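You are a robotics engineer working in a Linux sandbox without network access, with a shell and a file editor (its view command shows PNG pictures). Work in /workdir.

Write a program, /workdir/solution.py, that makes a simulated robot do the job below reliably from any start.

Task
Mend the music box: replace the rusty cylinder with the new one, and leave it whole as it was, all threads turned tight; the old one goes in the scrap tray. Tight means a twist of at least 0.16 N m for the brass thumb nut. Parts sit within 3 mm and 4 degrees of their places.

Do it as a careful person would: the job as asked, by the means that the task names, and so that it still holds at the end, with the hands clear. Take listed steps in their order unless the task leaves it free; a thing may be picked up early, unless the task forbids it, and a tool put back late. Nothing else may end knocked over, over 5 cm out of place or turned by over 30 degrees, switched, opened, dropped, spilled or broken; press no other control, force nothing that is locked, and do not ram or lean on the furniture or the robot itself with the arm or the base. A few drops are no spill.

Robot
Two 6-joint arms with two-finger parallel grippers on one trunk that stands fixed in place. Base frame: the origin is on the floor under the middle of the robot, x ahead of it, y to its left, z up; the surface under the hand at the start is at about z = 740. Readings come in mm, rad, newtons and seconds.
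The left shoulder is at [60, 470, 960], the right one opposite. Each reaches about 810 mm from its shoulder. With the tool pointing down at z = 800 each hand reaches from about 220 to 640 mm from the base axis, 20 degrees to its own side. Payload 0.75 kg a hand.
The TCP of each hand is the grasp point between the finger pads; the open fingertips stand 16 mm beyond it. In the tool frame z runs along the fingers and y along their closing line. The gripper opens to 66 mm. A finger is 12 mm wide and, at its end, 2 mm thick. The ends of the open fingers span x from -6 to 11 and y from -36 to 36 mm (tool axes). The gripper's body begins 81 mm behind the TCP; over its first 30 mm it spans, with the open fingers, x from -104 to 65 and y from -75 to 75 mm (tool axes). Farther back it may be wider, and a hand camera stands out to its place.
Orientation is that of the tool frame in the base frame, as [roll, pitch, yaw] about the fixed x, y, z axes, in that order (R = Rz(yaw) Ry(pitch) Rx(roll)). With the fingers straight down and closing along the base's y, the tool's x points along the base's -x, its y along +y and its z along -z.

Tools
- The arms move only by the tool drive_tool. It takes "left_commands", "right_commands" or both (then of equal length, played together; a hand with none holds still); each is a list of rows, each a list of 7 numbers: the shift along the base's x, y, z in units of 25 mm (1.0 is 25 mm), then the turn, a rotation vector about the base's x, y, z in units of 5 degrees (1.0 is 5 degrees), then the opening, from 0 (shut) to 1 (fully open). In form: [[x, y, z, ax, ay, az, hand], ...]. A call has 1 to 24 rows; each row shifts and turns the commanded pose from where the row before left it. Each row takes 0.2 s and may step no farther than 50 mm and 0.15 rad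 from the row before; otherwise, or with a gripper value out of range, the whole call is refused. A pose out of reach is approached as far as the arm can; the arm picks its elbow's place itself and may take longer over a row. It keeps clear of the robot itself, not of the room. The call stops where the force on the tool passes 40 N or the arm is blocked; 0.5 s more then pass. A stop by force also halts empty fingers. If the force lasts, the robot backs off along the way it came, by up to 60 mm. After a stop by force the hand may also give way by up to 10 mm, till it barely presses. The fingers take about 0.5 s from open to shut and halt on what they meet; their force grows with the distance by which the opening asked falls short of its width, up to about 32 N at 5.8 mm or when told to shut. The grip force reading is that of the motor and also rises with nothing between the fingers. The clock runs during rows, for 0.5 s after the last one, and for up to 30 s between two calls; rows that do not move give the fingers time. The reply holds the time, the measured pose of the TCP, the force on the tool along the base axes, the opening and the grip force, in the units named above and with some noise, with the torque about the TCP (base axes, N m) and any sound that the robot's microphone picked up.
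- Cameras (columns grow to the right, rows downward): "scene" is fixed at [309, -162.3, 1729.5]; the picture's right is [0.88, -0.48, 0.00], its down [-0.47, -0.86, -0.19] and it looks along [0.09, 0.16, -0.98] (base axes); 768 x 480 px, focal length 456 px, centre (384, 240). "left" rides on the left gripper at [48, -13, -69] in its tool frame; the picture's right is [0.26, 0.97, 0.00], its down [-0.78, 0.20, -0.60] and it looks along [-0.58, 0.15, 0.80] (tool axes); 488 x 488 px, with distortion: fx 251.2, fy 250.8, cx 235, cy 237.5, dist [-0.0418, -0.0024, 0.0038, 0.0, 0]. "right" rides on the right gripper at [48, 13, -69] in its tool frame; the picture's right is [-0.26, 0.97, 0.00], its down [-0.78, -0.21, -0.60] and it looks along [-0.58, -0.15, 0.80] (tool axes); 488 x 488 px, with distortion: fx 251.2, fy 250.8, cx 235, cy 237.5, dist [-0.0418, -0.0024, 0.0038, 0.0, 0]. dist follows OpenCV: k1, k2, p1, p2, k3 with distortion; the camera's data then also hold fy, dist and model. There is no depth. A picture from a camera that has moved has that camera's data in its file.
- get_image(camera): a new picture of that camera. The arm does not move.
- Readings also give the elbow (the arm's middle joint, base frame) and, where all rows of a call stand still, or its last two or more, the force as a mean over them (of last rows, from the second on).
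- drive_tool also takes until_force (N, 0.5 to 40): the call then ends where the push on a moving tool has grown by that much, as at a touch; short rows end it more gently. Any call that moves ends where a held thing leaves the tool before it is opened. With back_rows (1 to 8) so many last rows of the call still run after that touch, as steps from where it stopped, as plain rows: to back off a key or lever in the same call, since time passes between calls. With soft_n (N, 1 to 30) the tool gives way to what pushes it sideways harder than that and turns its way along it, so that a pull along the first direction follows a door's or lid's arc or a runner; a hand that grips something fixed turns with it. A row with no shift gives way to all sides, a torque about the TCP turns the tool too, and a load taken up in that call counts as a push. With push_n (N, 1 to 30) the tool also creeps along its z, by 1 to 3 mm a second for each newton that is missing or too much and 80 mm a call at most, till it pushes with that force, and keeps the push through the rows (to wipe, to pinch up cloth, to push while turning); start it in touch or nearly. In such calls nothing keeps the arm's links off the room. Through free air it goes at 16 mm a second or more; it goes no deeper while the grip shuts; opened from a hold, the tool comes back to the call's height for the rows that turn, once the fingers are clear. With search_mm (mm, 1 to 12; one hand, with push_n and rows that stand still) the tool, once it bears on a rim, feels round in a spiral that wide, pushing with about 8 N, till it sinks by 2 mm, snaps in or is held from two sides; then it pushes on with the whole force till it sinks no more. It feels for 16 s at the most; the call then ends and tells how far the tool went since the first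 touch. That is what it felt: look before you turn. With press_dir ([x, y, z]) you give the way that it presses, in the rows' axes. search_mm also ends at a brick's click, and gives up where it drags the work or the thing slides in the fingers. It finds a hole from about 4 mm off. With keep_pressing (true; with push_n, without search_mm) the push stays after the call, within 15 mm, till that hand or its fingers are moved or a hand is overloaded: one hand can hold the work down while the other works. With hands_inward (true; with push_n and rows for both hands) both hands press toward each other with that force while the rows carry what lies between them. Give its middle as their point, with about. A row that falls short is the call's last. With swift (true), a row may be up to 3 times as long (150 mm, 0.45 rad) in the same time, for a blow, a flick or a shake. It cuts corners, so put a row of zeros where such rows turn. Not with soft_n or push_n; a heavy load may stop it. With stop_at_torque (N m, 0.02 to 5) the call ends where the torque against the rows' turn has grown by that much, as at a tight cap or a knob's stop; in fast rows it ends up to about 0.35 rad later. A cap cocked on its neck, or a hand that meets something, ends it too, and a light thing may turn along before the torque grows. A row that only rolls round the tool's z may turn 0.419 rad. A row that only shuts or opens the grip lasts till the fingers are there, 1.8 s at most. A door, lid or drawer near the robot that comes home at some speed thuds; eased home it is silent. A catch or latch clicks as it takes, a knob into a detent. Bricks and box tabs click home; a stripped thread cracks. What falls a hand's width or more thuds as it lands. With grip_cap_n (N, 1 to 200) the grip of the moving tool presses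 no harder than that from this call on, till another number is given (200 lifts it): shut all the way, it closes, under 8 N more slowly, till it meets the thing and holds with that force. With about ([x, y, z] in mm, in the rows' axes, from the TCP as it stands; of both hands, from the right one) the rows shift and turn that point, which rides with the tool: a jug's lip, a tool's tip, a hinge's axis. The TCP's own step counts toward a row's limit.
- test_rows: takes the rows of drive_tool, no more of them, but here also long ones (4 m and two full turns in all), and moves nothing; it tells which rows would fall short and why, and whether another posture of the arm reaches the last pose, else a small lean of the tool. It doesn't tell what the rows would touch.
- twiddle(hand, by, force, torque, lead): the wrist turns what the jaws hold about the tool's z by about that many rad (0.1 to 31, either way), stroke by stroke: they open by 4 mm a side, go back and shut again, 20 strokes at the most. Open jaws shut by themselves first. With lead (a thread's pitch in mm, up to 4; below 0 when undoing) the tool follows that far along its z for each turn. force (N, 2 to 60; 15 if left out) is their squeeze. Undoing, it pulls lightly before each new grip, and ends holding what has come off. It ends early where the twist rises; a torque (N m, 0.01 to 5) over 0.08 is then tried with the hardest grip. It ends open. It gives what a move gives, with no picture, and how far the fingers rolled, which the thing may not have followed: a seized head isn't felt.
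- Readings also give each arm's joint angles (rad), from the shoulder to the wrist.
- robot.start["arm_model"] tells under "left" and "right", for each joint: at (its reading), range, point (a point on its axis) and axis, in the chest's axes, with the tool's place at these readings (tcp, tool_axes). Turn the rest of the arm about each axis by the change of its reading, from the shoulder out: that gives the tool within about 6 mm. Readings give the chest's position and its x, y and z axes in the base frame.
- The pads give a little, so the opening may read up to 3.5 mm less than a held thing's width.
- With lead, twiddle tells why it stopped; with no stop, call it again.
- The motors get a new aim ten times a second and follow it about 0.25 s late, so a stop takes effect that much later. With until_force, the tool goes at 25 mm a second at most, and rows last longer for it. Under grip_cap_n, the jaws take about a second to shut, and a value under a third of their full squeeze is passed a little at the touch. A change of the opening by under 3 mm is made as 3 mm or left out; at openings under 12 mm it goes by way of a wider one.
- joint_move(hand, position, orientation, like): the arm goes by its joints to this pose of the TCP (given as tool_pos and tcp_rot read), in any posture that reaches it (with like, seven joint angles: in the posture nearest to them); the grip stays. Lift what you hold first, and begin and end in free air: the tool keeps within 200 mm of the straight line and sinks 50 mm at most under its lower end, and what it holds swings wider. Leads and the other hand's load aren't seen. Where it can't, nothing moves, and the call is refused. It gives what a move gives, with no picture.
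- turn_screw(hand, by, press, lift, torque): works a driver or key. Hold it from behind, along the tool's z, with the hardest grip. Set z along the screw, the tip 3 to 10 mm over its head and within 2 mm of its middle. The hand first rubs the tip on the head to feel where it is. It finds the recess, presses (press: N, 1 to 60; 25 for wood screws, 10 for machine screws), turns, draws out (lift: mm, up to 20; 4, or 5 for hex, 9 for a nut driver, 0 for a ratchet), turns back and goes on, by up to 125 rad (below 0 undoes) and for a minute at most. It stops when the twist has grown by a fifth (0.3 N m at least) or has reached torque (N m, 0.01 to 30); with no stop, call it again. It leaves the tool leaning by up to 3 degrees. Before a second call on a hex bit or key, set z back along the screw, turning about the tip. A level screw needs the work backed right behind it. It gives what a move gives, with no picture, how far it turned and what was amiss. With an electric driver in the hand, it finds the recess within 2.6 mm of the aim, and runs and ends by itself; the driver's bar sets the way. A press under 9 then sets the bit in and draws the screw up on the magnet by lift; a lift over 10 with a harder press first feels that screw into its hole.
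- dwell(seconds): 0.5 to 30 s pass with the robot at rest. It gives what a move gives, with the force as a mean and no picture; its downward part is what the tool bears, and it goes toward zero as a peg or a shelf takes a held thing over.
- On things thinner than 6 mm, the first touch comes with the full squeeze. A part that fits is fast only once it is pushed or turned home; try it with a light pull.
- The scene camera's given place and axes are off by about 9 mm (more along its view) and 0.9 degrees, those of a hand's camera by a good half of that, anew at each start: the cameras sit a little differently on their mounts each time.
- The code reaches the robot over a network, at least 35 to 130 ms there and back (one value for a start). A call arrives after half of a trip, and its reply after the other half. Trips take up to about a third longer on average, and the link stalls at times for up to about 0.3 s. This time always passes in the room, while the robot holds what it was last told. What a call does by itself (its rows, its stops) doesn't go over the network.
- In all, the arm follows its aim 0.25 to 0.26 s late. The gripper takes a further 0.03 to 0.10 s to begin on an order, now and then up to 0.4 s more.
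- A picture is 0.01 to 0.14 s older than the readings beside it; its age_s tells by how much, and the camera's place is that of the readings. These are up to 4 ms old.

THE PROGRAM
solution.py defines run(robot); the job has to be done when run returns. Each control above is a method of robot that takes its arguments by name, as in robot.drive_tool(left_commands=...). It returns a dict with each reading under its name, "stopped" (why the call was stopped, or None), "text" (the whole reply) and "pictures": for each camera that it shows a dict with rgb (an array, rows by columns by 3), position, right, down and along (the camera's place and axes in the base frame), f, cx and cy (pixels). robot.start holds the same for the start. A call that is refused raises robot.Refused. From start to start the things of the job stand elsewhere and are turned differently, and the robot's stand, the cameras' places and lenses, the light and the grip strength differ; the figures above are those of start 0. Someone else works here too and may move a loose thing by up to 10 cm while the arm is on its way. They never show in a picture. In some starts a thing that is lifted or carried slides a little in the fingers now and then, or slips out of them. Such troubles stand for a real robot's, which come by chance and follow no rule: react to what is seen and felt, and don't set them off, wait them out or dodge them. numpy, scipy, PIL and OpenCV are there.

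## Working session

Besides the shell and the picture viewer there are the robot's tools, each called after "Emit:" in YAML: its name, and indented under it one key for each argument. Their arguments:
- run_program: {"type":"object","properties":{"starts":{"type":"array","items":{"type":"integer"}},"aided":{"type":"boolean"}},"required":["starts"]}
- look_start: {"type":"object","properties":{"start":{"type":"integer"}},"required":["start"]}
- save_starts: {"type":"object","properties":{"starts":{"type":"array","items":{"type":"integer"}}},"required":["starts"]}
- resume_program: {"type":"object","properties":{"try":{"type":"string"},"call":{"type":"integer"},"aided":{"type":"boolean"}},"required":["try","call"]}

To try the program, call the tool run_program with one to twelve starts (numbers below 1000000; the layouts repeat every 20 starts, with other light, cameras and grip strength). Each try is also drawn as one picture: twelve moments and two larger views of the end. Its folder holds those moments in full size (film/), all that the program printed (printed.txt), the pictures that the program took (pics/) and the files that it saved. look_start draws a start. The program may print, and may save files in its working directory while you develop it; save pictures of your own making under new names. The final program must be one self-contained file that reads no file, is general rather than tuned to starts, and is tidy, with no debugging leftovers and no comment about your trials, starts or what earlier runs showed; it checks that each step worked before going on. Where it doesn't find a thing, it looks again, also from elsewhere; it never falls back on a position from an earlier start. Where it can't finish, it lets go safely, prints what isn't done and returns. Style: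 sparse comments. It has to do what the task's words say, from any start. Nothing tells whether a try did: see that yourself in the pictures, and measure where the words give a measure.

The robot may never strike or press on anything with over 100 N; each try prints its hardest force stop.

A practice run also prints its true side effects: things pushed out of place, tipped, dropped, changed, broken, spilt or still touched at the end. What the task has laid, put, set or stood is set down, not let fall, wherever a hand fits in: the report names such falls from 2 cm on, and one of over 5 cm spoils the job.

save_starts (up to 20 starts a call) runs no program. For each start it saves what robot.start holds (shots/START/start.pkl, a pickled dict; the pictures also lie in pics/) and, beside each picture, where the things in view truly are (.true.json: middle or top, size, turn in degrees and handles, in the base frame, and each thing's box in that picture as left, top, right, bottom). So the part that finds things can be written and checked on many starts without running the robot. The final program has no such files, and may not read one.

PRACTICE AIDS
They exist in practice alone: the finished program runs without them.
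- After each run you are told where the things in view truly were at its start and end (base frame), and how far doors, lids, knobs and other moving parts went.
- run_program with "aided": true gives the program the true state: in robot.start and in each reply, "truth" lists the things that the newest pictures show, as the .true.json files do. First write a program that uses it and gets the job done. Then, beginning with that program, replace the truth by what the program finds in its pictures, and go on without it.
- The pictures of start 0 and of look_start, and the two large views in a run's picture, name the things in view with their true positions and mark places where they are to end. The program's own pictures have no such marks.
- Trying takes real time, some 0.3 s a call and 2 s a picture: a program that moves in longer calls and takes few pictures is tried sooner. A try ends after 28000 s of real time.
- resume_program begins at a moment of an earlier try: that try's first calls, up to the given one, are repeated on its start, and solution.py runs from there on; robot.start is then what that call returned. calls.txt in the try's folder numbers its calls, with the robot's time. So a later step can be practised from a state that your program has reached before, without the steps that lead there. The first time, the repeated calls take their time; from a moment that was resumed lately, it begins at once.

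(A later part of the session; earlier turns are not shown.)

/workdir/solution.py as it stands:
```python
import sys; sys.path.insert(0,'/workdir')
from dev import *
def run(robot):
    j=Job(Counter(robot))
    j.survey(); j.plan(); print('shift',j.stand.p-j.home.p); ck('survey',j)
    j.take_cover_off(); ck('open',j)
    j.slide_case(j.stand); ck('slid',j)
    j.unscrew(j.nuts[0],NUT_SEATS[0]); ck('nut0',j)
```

```bash
cd /workdir; sed -n '/> put l cover/,/checkpoint slid/p' runs/015_start118/printed.txt | cut -c1-110; sed -n '/checkpoint slid/,$p' runs/015_start118/printed.txt | cut -c1-110 | head -50; grep "fit.*thumb" runs/015_start118/printed.txt
```

```text
 > put l cover [ 22. 524. 740.]
 > travel l [ 22.4 524.2 847.9]
  c34 t52 l n21 p   21.4  523.6  960.3 tilt 0.8 q5 -1.66 op 21.1 F   3.8   0.8  -1.5 Tz  0.03 
  c35 t54 l n8 p   20.7  522.2  849.0 tilt 0.4 q5 -1.64 op 21.1 F   0.7   0.0  -0.7 Tz -0.01 
  look v6 grid 111 0.93 [ 0.83 -1.2  -0.77  0.03  0.16  0.07]
   fit v6 cover    s2.0 share 0.67 n 179 d   0.0   0.0  -0.0 |  -0.1   0.0   0.0
  c37 t56 l n5 p   22.2  525.8  836.3 tilt 0.2 q5 -1.65 op 21.1 F   0.5   0.5  -0.7 Tz -0.01 
 > creep l [ 22.4 524.1 829.9]
  c38 t57 l n1 p   22.6  522.7  833.4 tilt 0.5 q5 -1.63 op 21.1 F  -2.4   0.0  -0.3 Tz -0.02 
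  c39 t58 l n1 p   22.9  524.8  830.7 tilt 0.4 q5 -1.64 op 21.1 F   0.0   0.2  -1.5 Tz -0.03 
  c40 t58 l n1 p   22.5  524.7  829.4 tilt 0.4 q5 -1.64 op 21.1 F   0.9   1.4   5.7 Tz -0.05 
  c41 t59 l n1 p   22.5  524.7  829.5 tilt 0.0 q5 -1.65 op 21.1 F  -4.3   1.3   4.9 Tz -0.07 
  c42 t60 l n1 p   22.9  524.5  829.3 tilt 0.5 q5 -1.64 op 21.1 F  -4.6   2.1   8.7 Tz  0.01 
  c43 t61 l n1 p   22.9  524.5  829.3 tilt 0.5 q5 -1.64 op 21.1 F  -3.4   2.0   6.5 Tz  0.01 
 < creep left -0.6
 > let_go l cover [ 22.9 524.7 740. ]
  c44 t62 l n1 p   22.9  520.6  828.4 tilt 0.3 q5 -1.64 op 46.1 F  -1.2   1.1   0.9 Tz -0.04 
  c45 t63 l n5 p   22.7  520.6  865.1 tilt 0.6 q5 -1.64 op 46.1 F   0.1  -0.4  -2.4 Tz  0.03 
  c46 t64 l n2 p   23.5  520.0  889.6 tilt 0.5 q5 -1.63 op 66.1 F   0.6  -0.1  -2.3 Tz -0.01 
  look v7 grid 976 0.99 [ 0.45 -0.8   0.43  0.12  0.16  0.03]
   fit v7 cover    s4.0 share 0.63 n 349 d   0.1  -0.9  -0.7 |   0.0   0.0  -0.0
== checkpoint open call 47 t 64.2
 > reach_for l bridge  
 > travel l [ 39.5 143.5 905. ]
  c48 t68 l n15 p   39.3  142.8  902.9 tilt 0.3 q5 -1.72 op 66.1 F  -5.1   5.1  -1.0 Tz  0.05 
  look v8 grid 3162 0.99 [ 0.27 -1.08  0.49  0.38 -0.04  0.01]
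   fit v8 case     s4.0 share 0.58 n 389 d  -0.1  -0.0  -0.2 |   0.0   0.0  -0.1
  c50 t70 l n5 p   39.0  144.5  870.4 tilt 0.1 q5 -1.71 op 30.1 F  -0.5   0.0   1.4 Tz -0.02 
  look v9 grid 2808 0.98 [-0.26  0.01  0.03  0.08 -0.   -0.01]
   fit v9 case     s2.0 share 0.59 n 308 d  -0.3  -0.3  -0.1 |   0.0   0.0  -0.1
  c52 t72 l n7 p   39.4  143.3  844.9 tilt 0.2 q5 -1.71 op 30.1 F   0.6  -1.1   1.0 Tz  0.00 
 < settle True [-0.34 -0.19 -0.17 -0.17 -0.05  0.15]
  c53 t73 l n1 p   39.4  143.3  843.4 tilt 0.1 q5 -1.72 op 11.5 F  -1.0   0.4   2.8 Tz -0.01 
  c54 t79 l n24 p  -34.8  237.1  844.5 tilt 0.9 q5 -1.82 op 11.5 F   9.2 -11.7  -6.9 Tz -0.13 
  c55 t79 l n1 p  -35.0  236.9  844.6 tilt 0.9 q5 -1.82 op 11.5 F   4.7  -1.6  -9.6 Tz -0.09 
 > let_go l bridge
  c56 t80 l n1 p  -35.0  236.9  844.7 tilt 0.9 q5 -1.82 op 30.4 F   0.4  -0.1  -1.8 Tz -0.01 
  c57 t82 l n5 p  -34.0  237.1  883.3 tilt 1.0 q5 -1.82 op 30.4 F  -0.5   0.0  -3.1 Tz  0.00 
  c58 t83 l n2 p  -34.2  237.0  908.3 tilt 1.4 q5 -1.81 op 66.1 F   0.7   0.0  -2.2 Tz -0.01 
  look v10 grid 3791 0.98 [-0.03 -0.66 -0.28  0.06  0.01 -0.01]
   fit v10 case     s8.0 share 0.54 n 418 d   0.8  -0.4  -0.3 |   0.0   0.0  -3.1
 > reach_for l bridge  
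 > travel l [-34.9 235.8 904.4]
  c60 t89 l n24 p  -34.9  235.7  905.4 tilt 0.4 q5  1.11 op 66.1 F  -2.6   1.9   0.6 Tz  0.01 
  c61 t90 l n3 p  -34.8  235.3  905.2 tilt 0.4 q5  1.32 op 66.1 F  -1.7   0.7   0.1 Tz -0.04 
  look v11 grid 2928 0.99 [-0.18 -0.2  -0.27  0.13 -0.03  0.  ]
   fit v11 case     s4.0 share 0.61 n 432 d   0.5   0.2   0.5 |   0.0   0.0   0.1
  c63 t92 l n5 p  -35.0  237.4  870.5 tilt 0.1 q5  1.32 op 30.1 F  -0.4  -0.1   0.5 Tz -0.03 
  look v12 grid 2764 1.00 [ 0.09 -0.1   0.24  0.04 -0.09 -0.01]
   fit v12 case     s2.0 share 0.57 n 269 d   0.0   0.1  -0.0 |   0.0   0.0   0.0
  c65 t94 l n7 p  -32.9  235.1  846.3 tilt 0.0 q5  1.32 op 30.1 F   0.6  -1.1   1.2 Tz  0.02 
  c66 t95 l n1 p  -35.4  237.0  842.1 tilt 0.3 q5  1.32 op 30.1 F   1.9  -1.9  -0.6 Tz  0.00 
  c67 t96 l n1 p  -35.5  236.6  843.6 tilt 0.2 q5  1.32 op 30.1 F   0.7  -0.5  -2.7 Tz  0.02 
  c68 t97 l n1 p  -35.2  236.3  845.7 tilt 0.3 q5  1.32 op 30.1 F   0.8  -0.6  -1.9 Tz -0.01 
  c69 t97 l n1 p  -33.3  235.2  846.1 tilt 0.9 q5  1.32 op 30.1 F   2.0  -0.8  -0.1 Tz  0.01 
 < settle False [-0.96  0.89 -1.18  0.61  0.6  -0.08]
  c70 t98 l n1 p  -34.3  235.9  845.9 tilt 0.5 q5  1.32 op 11.5 F   0.5  -0.5  -0.3 Tz -0.02 
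  c71 t100 l n5 p  -35.3  237.1  846.2 tilt 1.7 q5  1.30 op 11.5 F   7.8 -11.7  -4.3 Tz  0.14 
  c72 t101 l n1 p  -35.2  236.6  845.9 tilt 1.9 q5  1.30 op 11.5 F   1.9  -2.3  -3.7 Tz  0.05 
 > let_go l bridge
  c73 t102 l n1 p  -35.1  236.5  846.0 tilt 2.0 q5  1.30 op 30.4 F  -0.1  -0.3  -1.0 Tz  0.02 
  c74 t103 l n5 p  -32.5  237.9  881.0 tilt 2.2 q5  1.30 op 30.4 F   1.2  -0.6  -3.7 Tz -0.02 
  c75 t104 l n2 p  -32.3  237.9  904.7 tilt 2.2 q5  1.30 op 65.5 F   0.1  -0.2  -1.9 Tz -0.01 
  look v13 grid 2995 0.99 [-0.13 -0.22 -0.28  0.07  0.01  0.02]
   fit v13 case     s8.0 share 0.59 n 449 d   0.8  -0.5   0.1 |   0.0   0.0  -0.0
 > reach_for l bridge  
 > travel l [-34.5 236.2 905.1]
  c77 t110 l n24 p  -36.6  235.3  907.5 tilt 0.0 q5 -1.62 op 65.5 F  -2.9   2.0  -0.3 Tz -0.01 
  c78 t111 l n3 p  -36.3  234.3  907.8 tilt 0.1 q5 -1.82 op 65.5 F  -1.6   0.1  -0.3 Tz  0.02 
  look v14 grid 3729 0.99 [-0.04 -0.16 -0.01  0.05  0.06 -0.01]
   fit v14 case     s4.0 share 0.59 n 411 d  -0.5  -0.1  -0.5 |   0.0   0.0  -0.1
  c80 t113 l n6 p  -35.4  237.6  869.0 tilt 0.2 q5 -1.82 op 30.4 F   1.0   1.0   0.9 Tz -0.01 
  look v15 grid 3202 0.99 [ 0.11  0.23 -0.12 -0.02  0.01  0.01]
   fit v15 case     s2.0 share 0.56 n 306 d  -0.0   0.0   0.1 |   0.0   0.0  -0.0
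  c82 t116 l n7 p  -37.3  235.3  845.0 tilt 0.2 q5 -1.83 op 30.4 F   0.3   0.2   0.8 Tz -0.03 
  c83 t116 l n1 p  -33.1  235.9  844.8 tilt 0.7 q5 -1.82 op 30.4 F   0.9  -1.4  -0.7 Tz  0.02 
  c84 t117 l n1 p  -36.2  236.4  844.9 tilt 0.2 q5 -1.83 op 30.4 F   0.7  -0.4  -0.1 Tz -0.04 
  c85 t118 l n1 p  -35.3  236.5  844.8 tilt 0.2 q5 -1.82 op 30.4 F   0.8  -1.5  -0.5 Tz  0.01 
 < settle True [ 0.33 -0.45 -0.14 -0.04  0.16 -0.02]
  c86 t119 l n1 p  -35.0  236.1  844.9 tilt 0.3 q5 -1.82 op 11.5 F   1.8  -1.3   0.5 Tz -0.01 
  c87 t120 l n5 p  -35.8  237.3  845.6 tilt 1.4 q5 -1.84 op 11.5 F   8.1 -12.5  -1.5 Tz  0.12 
  c88 t121 l n1 p  -36.0  237.2  845.8 tilt 1.4 q5 -1.84 op 11.5 F   2.5  -1.0  -5.9 Tz -0.05 
 > let_go l bridge
  c89 t122 l n1 p  -37.1  237.5  845.8 tilt 1.1 q5 -1.83 op 30.4 F  -1.6   1.1  -1.0 Tz  0.03 
  c90 t124 l n5 p  -35.4  237.9  880.9 tilt 1.4 q5 -1.83 op 30.4 F   0.7   0.0  -3.3 Tz  0.00 
  c91 t125 l n2 p  -36.7  239.3  906.4 tilt 1.5 q5 -1.83 op 65.5 F   0.5   0.1  -2.3 Tz  0.03 
  look v16 grid 3873 0.99 [ 0.12 -0.32  0.02  0.04 -0.03  0.  ]
   fit v16 case     s8.0 share 0.52 n 398 d   0.9  -1.1  -0.3 |   0.0   0.0  -0.0
== checkpoint slid call 92 t 124.9
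== checkpoint slid call 92 t 124.9
 > reach_for l thumb nut 
 > travel l [ 23.2 293.6 908.3]
  c93 t127 l n8 p   24.4  293.8  908.6 tilt 0.1 q5 -2.65 op 65.5 F  -3.8   1.1  -0.8 Tz -0.02 
  look v17 grid 3983 0.98 [-0.35 -0.18  0.02  0.03 -0.09 -0.04]
   fit v17 case     s4.0 share 0.50 n 518 d   0.5   0.4   0.8 |   0.0   0.0   0.1
  c95 t129 l n5 p   23.4  293.3  873.4 tilt 0.2 q5 -2.66 op 44.5 F   1.2  -0.5   1.1 Tz -0.01 
  look v18 grid 3952 0.98 [-0.02  0.08 -0.08  0.01  0.06  0.01]
   fit v18 case     s2.0 share 0.50 n 405 d   1.0   0.2   0.6 |   0.0   0.0   0.4
  c97 t131 l n6 p   23.5  295.4  849.8 tilt 0.2 q5 -2.63 op 44.5 F   0.3  -0.4   1.4 Tz  0.01 
  c98 t132 l n1 p   23.3  294.5  850.2 tilt 0.1 q5 -2.64 op 44.5 F  -2.1   1.4   0.4 Tz  0.00 
  c99 t133 l n1 p   24.7  294.1  850.3 tilt 0.5 q5 -2.65 op 44.5 F   0.5  -0.5  -0.2 Tz -0.02 
  c100 t134 l n1 p   25.3  294.9  850.4 tilt 0.5 q5 -2.64 op 44.5 F   1.3  -0.3  -1.5 Tz -0.05 
  c101 t134 l n1 p   23.2  295.7  850.6 tilt 0.1 q5 -2.64 op 44.5 F  -0.1  -0.1  -0.6 Tz -0.03 
 < settle False [ 1.03 -0.92 -0.86 -0.11 -0.02  0.08]
  c102 t135 l n1 p   23.2  295.7  850.7 tilt 0.1 q5 -2.64 op 44.5 F  -0.4   0.5  -1.2 Tz -0.01 
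  c103 t136 l n1 p   23.0  294.8  850.6 tilt 0.2 q5 -2.65 op 44.5 F   1.5  -0.3  -0.8 Tz  0.02 
  look v19 grid 3632 0.96 [ 0.17  0.06 -0.09 -0.03  0.01  0.  ]
   fit v19 case     s1.5 share 0.50 n 355 d   0.0   0.3   0.1 |   0.0   0.0  -0.0
   fit v19 thumb nu s0.5 share 0.61 n 180 d  -0.5  -0.8  -0.2 |   0.0   0.0   0.0
  c105 t137 l n1 p   25.1  295.5  849.8 tilt 0.3 q5 -2.59 op 44.5 F  -1.5   0.8   0.5 Tz  0.01 
  c106 t138 l n2 p   24.4  294.3  849.6 tilt 0.4 q5 -2.73 op 44.5 F   2.1  -0.8  -0.6 Tz  0.00 
  c107 t139 l n1 p   23.8  294.9  849.7 tilt 0.1 q5 -2.60 op 44.5 F   1.0  -1.1  -0.5 Tz  0.03 
 < settle True [ 0.48  0.17 -0.02  0.07  0.04 -2.6 ]
  c108 t140 l n1 p   23.5  294.7  849.7 tilt 0.0 q5 -2.60 op 25.0 F   1.8  -1.0   0.2 Tz  0.02 
  c109 t143 l n14 p   23.5  294.5  850.5 tilt 0.3 q5  2.69 op 25.0 F   3.6  -2.0   0.4 Tz -0.05 
  c110 t144 l n1 p   23.3  295.2  850.2 tilt 0.2 q5  2.70 op 43.9 F   2.8  -2.1  -0.5 Tz  0.01 
  c111 t148 l n14 p   21.9  295.7  850.3 tilt 0.2 q5 -2.64 op 43.9 F  -2.2   2.0  -0.3 Tz -0.02 
  look v20 grid 3504 0.96 [ 0.27 -0.16  0.11  0.02  0.08 -0.01]
   fit v20 case     s1.5 share 0.48 n 342 d  -0.2   0.3  -0.0 |   0.0   0.0   0.0
   fit v20 thumb nu s0.5 share 0.60 n 180 d  -0.5  -0.7   0.0 |   0.0   0.0   0.0
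  c113 t148 l n1 p   23.4  295.0  850.3 tilt 0.3 q5 -2.77 op 43.9 F  -2.4   2.0  -0.9 Tz  0.00 
  c114 t150 l n2 p   26.0  295.2  850.6 tilt 1.0 q5 -2.54 op 43.9 F  -0.6   0.8  -0.2 Tz  0.03 
  c115 t151 l n5 p   23.2  295.4  850.8 tilt 0.3 q5 -2.86 op 43.9 F  -3.2   1.4   0.1 Tz  0.00 
  c116 t153 l n5 p   24.9  295.3  851.3 tilt 0.5 q5 -2.56 op 43.9 F  -1.8   1.2   0.2 Tz  0.02 
 < settle False [-0.77  0.18 -0.9   0.2   0.48 -4.93]
  c117 t154 l n1 p   24.9  294.8  851.3 tilt 0.5 q5 -2.56 op 24.7 F  -2.3   2.3   0.6 Tz -0.01 
  c118 t157 l n14 p   24.4  293.4  851.8 tilt 0.6 q5  2.73 op 24.7 F  -5.5   2.0  -0.1 Tz  0.00 
  c119 t158 l n1 p   26.0  294.1  852.1 tilt 0.8 q5  2.73 op 43.6 F  -1.3   0.1  -0.5 Tz  0.00 
  c120 t162 l n14 p   26.2  294.6  851.9 tilt 0.7 q5 -2.65 op 43.6 F  -1.3   0.6   0.1 Tz -0.01 
  look v21 grid 3844 0.97 [ 0.12 -0.07 -0.06  0.01  0.04  0.05]
   fit v21 case     s1.5 share 0.49 n 332 d   0.1   0.2   0.2 |   0.0   0.0   0.1
   fit v21 thumb nu s0.5 share 0.61 n 181 d  -0.4  -0.8   0.0 |   0.0   0.0   0.0
  c122 t162 l n1 p   23.3  295.6  851.8 tilt 0.1 q5 -2.69 op 43.6 F  -1.9   0.5   0.0 Tz -0.02 
  c123 t163 l n1 p   24.1  295.2  851.9 tilt 0.2 q5 -2.60 op 43.6 F  -0.3   0.6  -0.4 Tz  0.03 
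  c124 t164 l n1 p   23.3  295.7  852.1 tilt 0.2 q5 -2.57 op 43.6 F  -3.2   1.5   0.0 Tz  0.02 
  c125 t165 l n1 p   25.0  295.3  852.0 tilt 0.4 q5 -2.70 op 43.6 F  -0.6   0.5   0.2 Tz  0.01 
 < settle False [-0.91  0.41 -0.58 -0.02  0.41  2.95]
  c126 t166 l n1 p   25.2  295.2  852.2 tilt 0.5 q5 -2.70 op 24.5 F  -4.7   1.7  -0.5 Tz  0.06 
  c127 t169 l n14 p   24.6  293.5  852.8 tilt 0.6 q5  2.59 op 24.5 F  -1.8   0.4   1.8 Tz -0.03 
   fit v19 thumb nu s0.5 share 0.61 n 180 d  -0.5  -0.8  -0.2 |   0.0   0.0   0.0
   fit v20 thumb nu s0.5 share 0.60 n 180 d  -0.5  -0.7   0.0 |   0.0   0.0   0.0
   fit v21 thumb nu s0.5 share 0.61 n 181 d  -0.4  -0.8   0.0 |   0.0   0.0   0.0
   fit v22 thumb nu s0.5 share 0.60 n 181 d  -0.4  -0.9  -0.1 |   0.0   0.0   0.0
   fit v23 thumb nu s0.5 share 0.61 n 178 d  -0.3  -0.8   0.2 |   0.0   0.0   0.0
   fit v24 thumb nu s0.5 share 0.62 n 180 d  -0.3  -0.8  -0.1 |   0.0   0.0   0.0
   fit v25 thumb nu s0.5 share 0.60 n 181 d  -0.3  -0.5   0.1 |   0.0   0.0   0.0
   fit v26 thumb nu s0.5 share 0.58 n 182 d  -0.2  -0.6   0.1 |   0.0   0.0   0.0
   fit v27 thumb nu s2.0 share 0.59 n 158 d   0.2  -0.8  -0.6 |  -0.2  -0.7  -0.0
   fit v28 thumb nu s4.0 share 0.60 n 169 d  -0.7  -0.2   0.3 |   0.0   0.0   0.0
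```

```bash
cd /workdir; ls; wc -l src/*.py dev.py solution.py; cat src/a_base.py
```

```text
__pycache__
an1.py
an2.py
an3.py
an4.py
an5.py
cal.pkl
cal2.pkl
dev.py
dry.py
geo.py
grid.py
kin.py
lay.py
meas.py
mont.py
pics
runs
shots
show.py
solution.py
src
start0
t1.py
t2.py
t3.py
t_mask.py
v
  258 src/a_base.py
  375 src/b_arm.py
  244 src/c_sight.py
   70 src/d_parts.py
  343 src/e_bench.py
  168 src/f_job.py
   91 dev.py
    8 solution.py
 1557 total
import functools
import itertools

import cv2
import numpy as np
from scipy.spatial import ConvexHull, cKDTree
from scipy.spatial.transform import Rotation

TABLE_Z, MAT_Z = 740.0, 746.0
MAT_CENTRE = np.array([0.0, 10.0, MAT_Z])
MAT_HALF = np.array([180.0, 430.0])
PITCH = 20.0
FULL_OPEN = 66.0
JOINTS = [0, 1, 3, 4, 5, 6]
UP = np.array([0.0, 0.0, 1.0])
FINGER = [(-2, 0, 16), (9, 0, 16), (-2, 3, 16), (9, 3, 16), (-10, 0, -20), (11, 0, -5), (12.5, 10, -5),
          (-12, 4, -50), (18, 3, -50), (18, 32, -45), (-12, 32, -45)]
KNUCKLE = list(itertools.product((-12, 19), (4, 60), (-33, -57))) + [(25, 4, -45), (25, 60, -45)]


class Failed(Exception):
    """A step could not be done."""


def rot(v):
    return cv2.Rodrigues(np.asarray(v, float))[0]


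def rotvec(R):
    return Rotation.from_matrix(R).as_rotvec()


def unit(v):
    v = np.asarray(v, float)
    return v / np.maximum(np.linalg.norm(v, axis=-1, keepdims=True), 1e-12)


def wrap(a, period=2 * np.pi):
    return (a + period / 2) % period - period / 2


def nearest_rotation(M):
    u, _, vt = np.linalg.svd(np.asarray(M, float))
    return u @ vt


class Pose:
    def __init__(self, p=(0, 0, 0), R=None):
        self.p = np.array(p, float)
        self.R = np.eye(3) if R is None else np.array(R, float)

    def __mul__(self, other):
        return Pose(self(other.p), self.R @ other.R)

    def __call__(self, points):
        return np.asarray(points, float) @ self.R.T + self.p

    def inv(self):
        return Pose(-self.p @ self.R, self.R.T)

    def moved(self, d):
        """Shifted by d[:3] and turned about its origin by d[3:], in the outer axes."""
        return Pose(self.p + d[:3], rot(d[3:]) @ self.R if len(d) > 3 else self.R)

    def raised(self, dz):
        return Pose(self.p + dz * UP, self.R)

    def minus(self, other):
        return np.r_[self.p - other.p, rotvec(self.R @ other.R.T)]

    @property
    def yaw(self):
        return np.arctan2(self.R[1, 0], self.R[0, 0])

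    @property
    def tilt(self):
        return np.arccos(np.clip(self.R[2, 2], -1, 1))


def flat(x, y, z, yaw=0.0):
    return Pose((x, y, z), rot(yaw * UP))


def hand_down(p, heading, lean=0.0):
    """Tool pose with the camera looking along heading; lean swings the fingers that way."""
    return Pose(p, rot(heading * UP) @ rot([0, -lean, 0]) @ np.diag([-1.0, 1.0, -1.0]))


def off_mat(points):
    """How far points lie outside the board's border; below zero on the board."""
    return (np.abs(np.asarray(points)[..., :2] - MAT_CENTRE[:2]) - MAT_HALF).max(-1)


def ground(point):
    return TABLE_Z if off_mat(point) > 0 else MAT_Z


def finger_corners(opening):
    return [(np.array(part, float) + [0, opening / 2, 0]) * [1, side, 1]
            for side in (1, -1) for part in (FINGER, KNUCKLE)]


class View:
    """A picture with its lens and the camera's pose."""

    def __init__(self, picture):
        self.rgb = np.asarray(picture['rgb'], np.uint8)
        self.f = np.array([picture['f'], picture.get('fy', picture['f'])], float)
        self.c = np.array([picture['cx'], picture['cy']], float)
        self.dist = np.array(picture.get('dist', np.zeros(5)), float)
        axes = np.array([picture['right'], picture['down'], picture['along']], float).T
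        self.given = self.pose = Pose(picture['position'], nearest_rotation(axes))
        self.smooth = cv2.GaussianBlur(self.rgb.astype(np.float32), (0, 0), 0.8)
        self.light = cv2.GaussianBlur(self.smooth.mean(2), (0, 0), 6) + 20
        self.free = np.ones(self.rgb.shape[:2], bool)
        self.tool, self.opening = None, FULL_OPEN

    def mask_fingers(self):
        mask = np.zeros(self.free.shape, np.uint8)
        for corners in finger_corners(self.opening):
            uv = self.project(self.tool((corners[:, None] + corners).reshape(-1, 3) / 2))
            cv2.fillConvexPoly(mask, cv2.convexHull(uv.astype(np.int32)), 1)
        self.free = cv2.dilate(mask, np.ones((7, 7), np.uint8)) == 0

    def project(self, points):
        q = (np.asarray(points, float) - self.pose.p) @ self.pose.R
        xy = q[..., :2] / np.maximum(q[..., 2:], 1e-3)
        x, y = xy[..., 0], xy[..., 1]
        r2 = np.minimum(x * x + y * y, 4.0)
        k1, k2, p1, p2, k3 = self.dist
        g = 1 + r2 * (k1 + r2 * (k2 + r2 * k3))
        u = x * g + 2 * p1 * x * y + p2 * (r2 + 2 * x * x)
        v = y * g + p1 * (r2 + 2 * y * y) + 2 * p2 * x * y
        return np.clip(np.stack([u, v], -1) * self.f + self.c, -1e4, 1e4)

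    def rays(self, uv):
        """Rays through pixels, in the camera's axes."""
        uv = np.asarray(uv, float)
        K = np.array([[self.f[0], 0, self.c[0]], [0, self.f[1], self.c[1]], [0, 0, 1]])
        n = cv2.undistortPointsIter(uv.reshape(-1, 1, 2), K, self.dist, None, None, (3, 20, 1e-8))
        return np.concatenate([n.reshape(uv.shape), np.ones(uv.shape[:-1] + (1,))], -1)

    def on_level(self, uv, z):
        d = self.rays(uv) @ self.pose.R.T
        return self.pose.p + d * ((z - self.pose.p[2]) / np.minimum(d[..., 2], -1e-3))[..., None]

    def contains(self, uv, margin=3):
        return np.all((uv >= margin) & (uv < np.array(self.free.shape[::-1]) - margin), axis=-1)

    def sees(self, uv):
        h, w = self.free.shape
        return self.contains(uv) & self.free[np.clip(uv[..., 1], 0, h - 1).astype(int),
                                             np.clip(uv[..., 0], 0, w - 1).astype(int)]

    def sample(self, uv, image=None):
        image = self.smooth if image is None else image
        m = uv.reshape(-1, uv.shape[-2], 2).astype(np.float32)
        out = cv2.remap(image, m[..., 0], m[..., 1], cv2.INTER_LINEAR, borderMode=cv2.BORDER_REPLICATE)
        return out.reshape(uv.shape[:-1] + image.shape[2:])


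def is_blue(c):
    r, g, b = c[..., 0], c[..., 1], c[..., 2]
    return (b > 1.2 * r + 2) & (b > 1.12 * g) & (g > 0.98 * r) & (b > 25)


def grid_points(view):
    """Points on the mat's printed lines: rays and normals of the planes through the lines."""
    f = view.rgb.astype(np.float32)
    g = cv2.GaussianBlur(np.log(f[..., :2].mean(2) + 12), (0, 0), 1.3)
    gx, gy = cv2.Sobel(g, -1, 1, 0) / 8, cv2.Sobel(g, -1, 0, 1) / 8
    xx, yy, xy = cv2.Sobel(g, -1, 2, 0) / 4, cv2.Sobel(g, -1, 0, 2) / 4, cv2.Sobel(g, -1, 1, 1) / 4
    root = np.hypot((xx - yy) / 2, xy)
    across, along = root - (xx + yy) / 2, np.abs((xx + yy) / 2 + root)
    angle = 0.5 * np.arctan2(-2 * xy, yy - xx)
    nx, ny = np.cos(angle), np.sin(angle)
    t = (gx * nx + gy * ny) / np.maximum(across, 1e-9)
    blue = is_blue(cv2.GaussianBlur(f, (0, 0), 1.5)) & view.free
    blue = cv2.erode(blue.astype(np.uint8), np.ones((5, 5), np.uint8), borderValue=0) > 0
    if blue.sum() < 500:
        return np.zeros((0, 3)), np.zeros((0, 3))
    ok = blue & (across > 3 * np.median(along[blue])) & (along < 0.6 * across)
    ok &= (np.abs(t * nx) <= 0.55) & (np.abs(t * ny) <= 0.55)
    field = np.dstack([np.cos(2 * angle), np.sin(2 * angle), np.ones_like(g)]) * (ok * across)[..., None]
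    field = cv2.GaussianBlur(field, (0, 0), 2.5)
    ok &= np.hypot(field[..., 0], field[..., 1]) > 0.75 * field[..., 2]
    _, labels, stats, _ = cv2.connectedComponentsWithStats(ok.astype(np.uint8))
    v, u = np.nonzero(ok & (stats[labels, 4] >= 5))
    if len(u) < 10:
        return np.zeros((0, 3)), np.zeros((0, 3))
    a = 0.5 * np.arctan2(field[v, u, 1], field[v, u, 0])
    uv = np.c_[u + (t * nx)[v, u], v + (t * ny)[v, u]]
    rays = view.rays(uv)
    return rays, unit(np.cross(rays, view.rays(uv + np.c_[-np.sin(a), np.cos(a)])))


def search_grid(rays, normals, guess):
    """Coarse camera pose from the lines' directions and spacing, nearest to the guess."""
    R = guess.R
    keep = unit(rays @ R.T)[:, 2] < -0.35
    rays, normals = rays[keep], normals[keep]
    rows = np.arange(len(rays))
    for scale in (0.2, 0.15, 0.1, 0.07, 0.05, 0.04, 0.04, 0.04):
        N = normals @ R.T
        k = (np.abs(N[:, 1]) < np.abs(N[:, 0])).astype(int)
        e, J = N[rows, k], np.cross(N, np.eye(3)[k])
        w = 1 / (1 + (e / scale) ** 2) ** 2
        R = rot(-np.linalg.solve(J.T @ (J * w[:, None]) + np.eye(3), J.T @ (w * e))) @ R
    D = unit(rays @ R.T)
    slope, w = D[rows, 1 - k] / -D[:, 2], D[:, 2] ** 4 * (np.abs(e) < 0.12)
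    heights = guess.p[2] - MAT_Z + np.arange(-35, 35, 0.5)
    Z = np.array([np.exp(2j * np.pi * heights[:, None] * slope[k != j] / PITCH) @ w[k != j] for j in (0, 1)])
    i = np.abs(Z).sum(0).argmax()
    xy = guess.p[:2] + wrap(-np.angle(Z[:, i]) * PITCH / (2 * np.pi) - guess.p[:2], PITCH)
    return Pose((*xy, heights[i] + MAT_Z), R)


def fit_grid(rays, normals, pose, prior, prior_info, focal):
    """Refines a camera pose on the grid; gives it with its information and the inliers."""
    N = normals @ pose.R.T
    keep = (unit(rays @ pose.R.T)[:, 2] < -0.3) & (np.abs(N[:, :2]).min(1) < 0.15)
    rays, k = rays[keep], (np.abs(N[keep, 1]) > np.abs(N[keep, 0])).astype(int)
    if len(rays) < 60:
        return pose, np.zeros((6, 6)), 0, 0.0
    rows = np.arange(len(rays))
    for scale in (6, 4, 3, 2, 1.5, 1, 0.7, 0.5, 0.5, 0.5):
        D, h = rays @ pose.R.T, pose.p[2] - MAT_Z
        line = np.round((pose.p[k] - h * D[rows, k] / D[:, 2]) / PITCH) * PITCH
        N = np.zeros((len(rays), 3))
        N[rows, k], N[:, 2] = h, line - pose.p[k]
        gain = focal / np.linalg.norm((N @ pose.R)[:, :2], axis=1)
        e = (N * D).sum(1) * gain
        J = np.c_[np.zeros((len(rays), 2)), D[rows, k], np.cross(D, N)]
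        J[rows, k] = -D[:, 2]
        J *= gain[:, None]
        spacing = -PITCH * D[:, 2] * gain
        w = 0.25 * (spacing > 6) / (1 + (e / np.clip(spacing / 6, 0.3, scale)) ** 2) ** 2
        info, pull = J.T @ (J * w[:, None]), J.T @ (w * e)
        pose = pose.moved(-np.linalg.solve(info + prior_info, pull + prior_info @ pose.minus(prior)))
    inliers = np.abs(e) < 0.8
    return pose.moved(-np.linalg.solve(info + 0.02 * prior_info, pull)), info, inliers.sum(), inliers.mean()


def mat_offset(view):
    """Whole grid steps by which to shift a view so that the board's border fits, and how much of it shows."""
    steps = PITCH * np.array(list(itertools.product(range(-10, 11), range(-18, 19), [0])))
    counts = np.zeros((2, len(steps)))
    for axis, side in itertools.product((0, 1), (-1, 1)):
        out, half = side * np.eye(3)[axis], MAT_HALF[1 - axis]
        border = (MAT_CENTRE + out * MAT_HALF[axis]
                  + np.arange(15 - half, half - 10, 10)[:, None] * np.eye(3)[1 - axis]) - steps[:, None]
        uv = [view.project(border + gap * out) for gap in (-6, 7)]
        inner, outer = [view.sample(a) + 1 for a in uv]
        redder = outer[..., 0] / outer[..., 2] > np.maximum(1.6 * inner[..., 0] / inner[..., 2], 1.05)
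        steep = unit(border - view.pose.p)[..., 2] < -0.45
        counts[axis] += (view.sees(uv[0]) & view.sees(uv[1]) & steep & is_blue(inner) & redder).sum(1)
    best = np.sqrt(counts).sum(0).argmax()
    return steps[best], 10 * counts[:, best].min()
```

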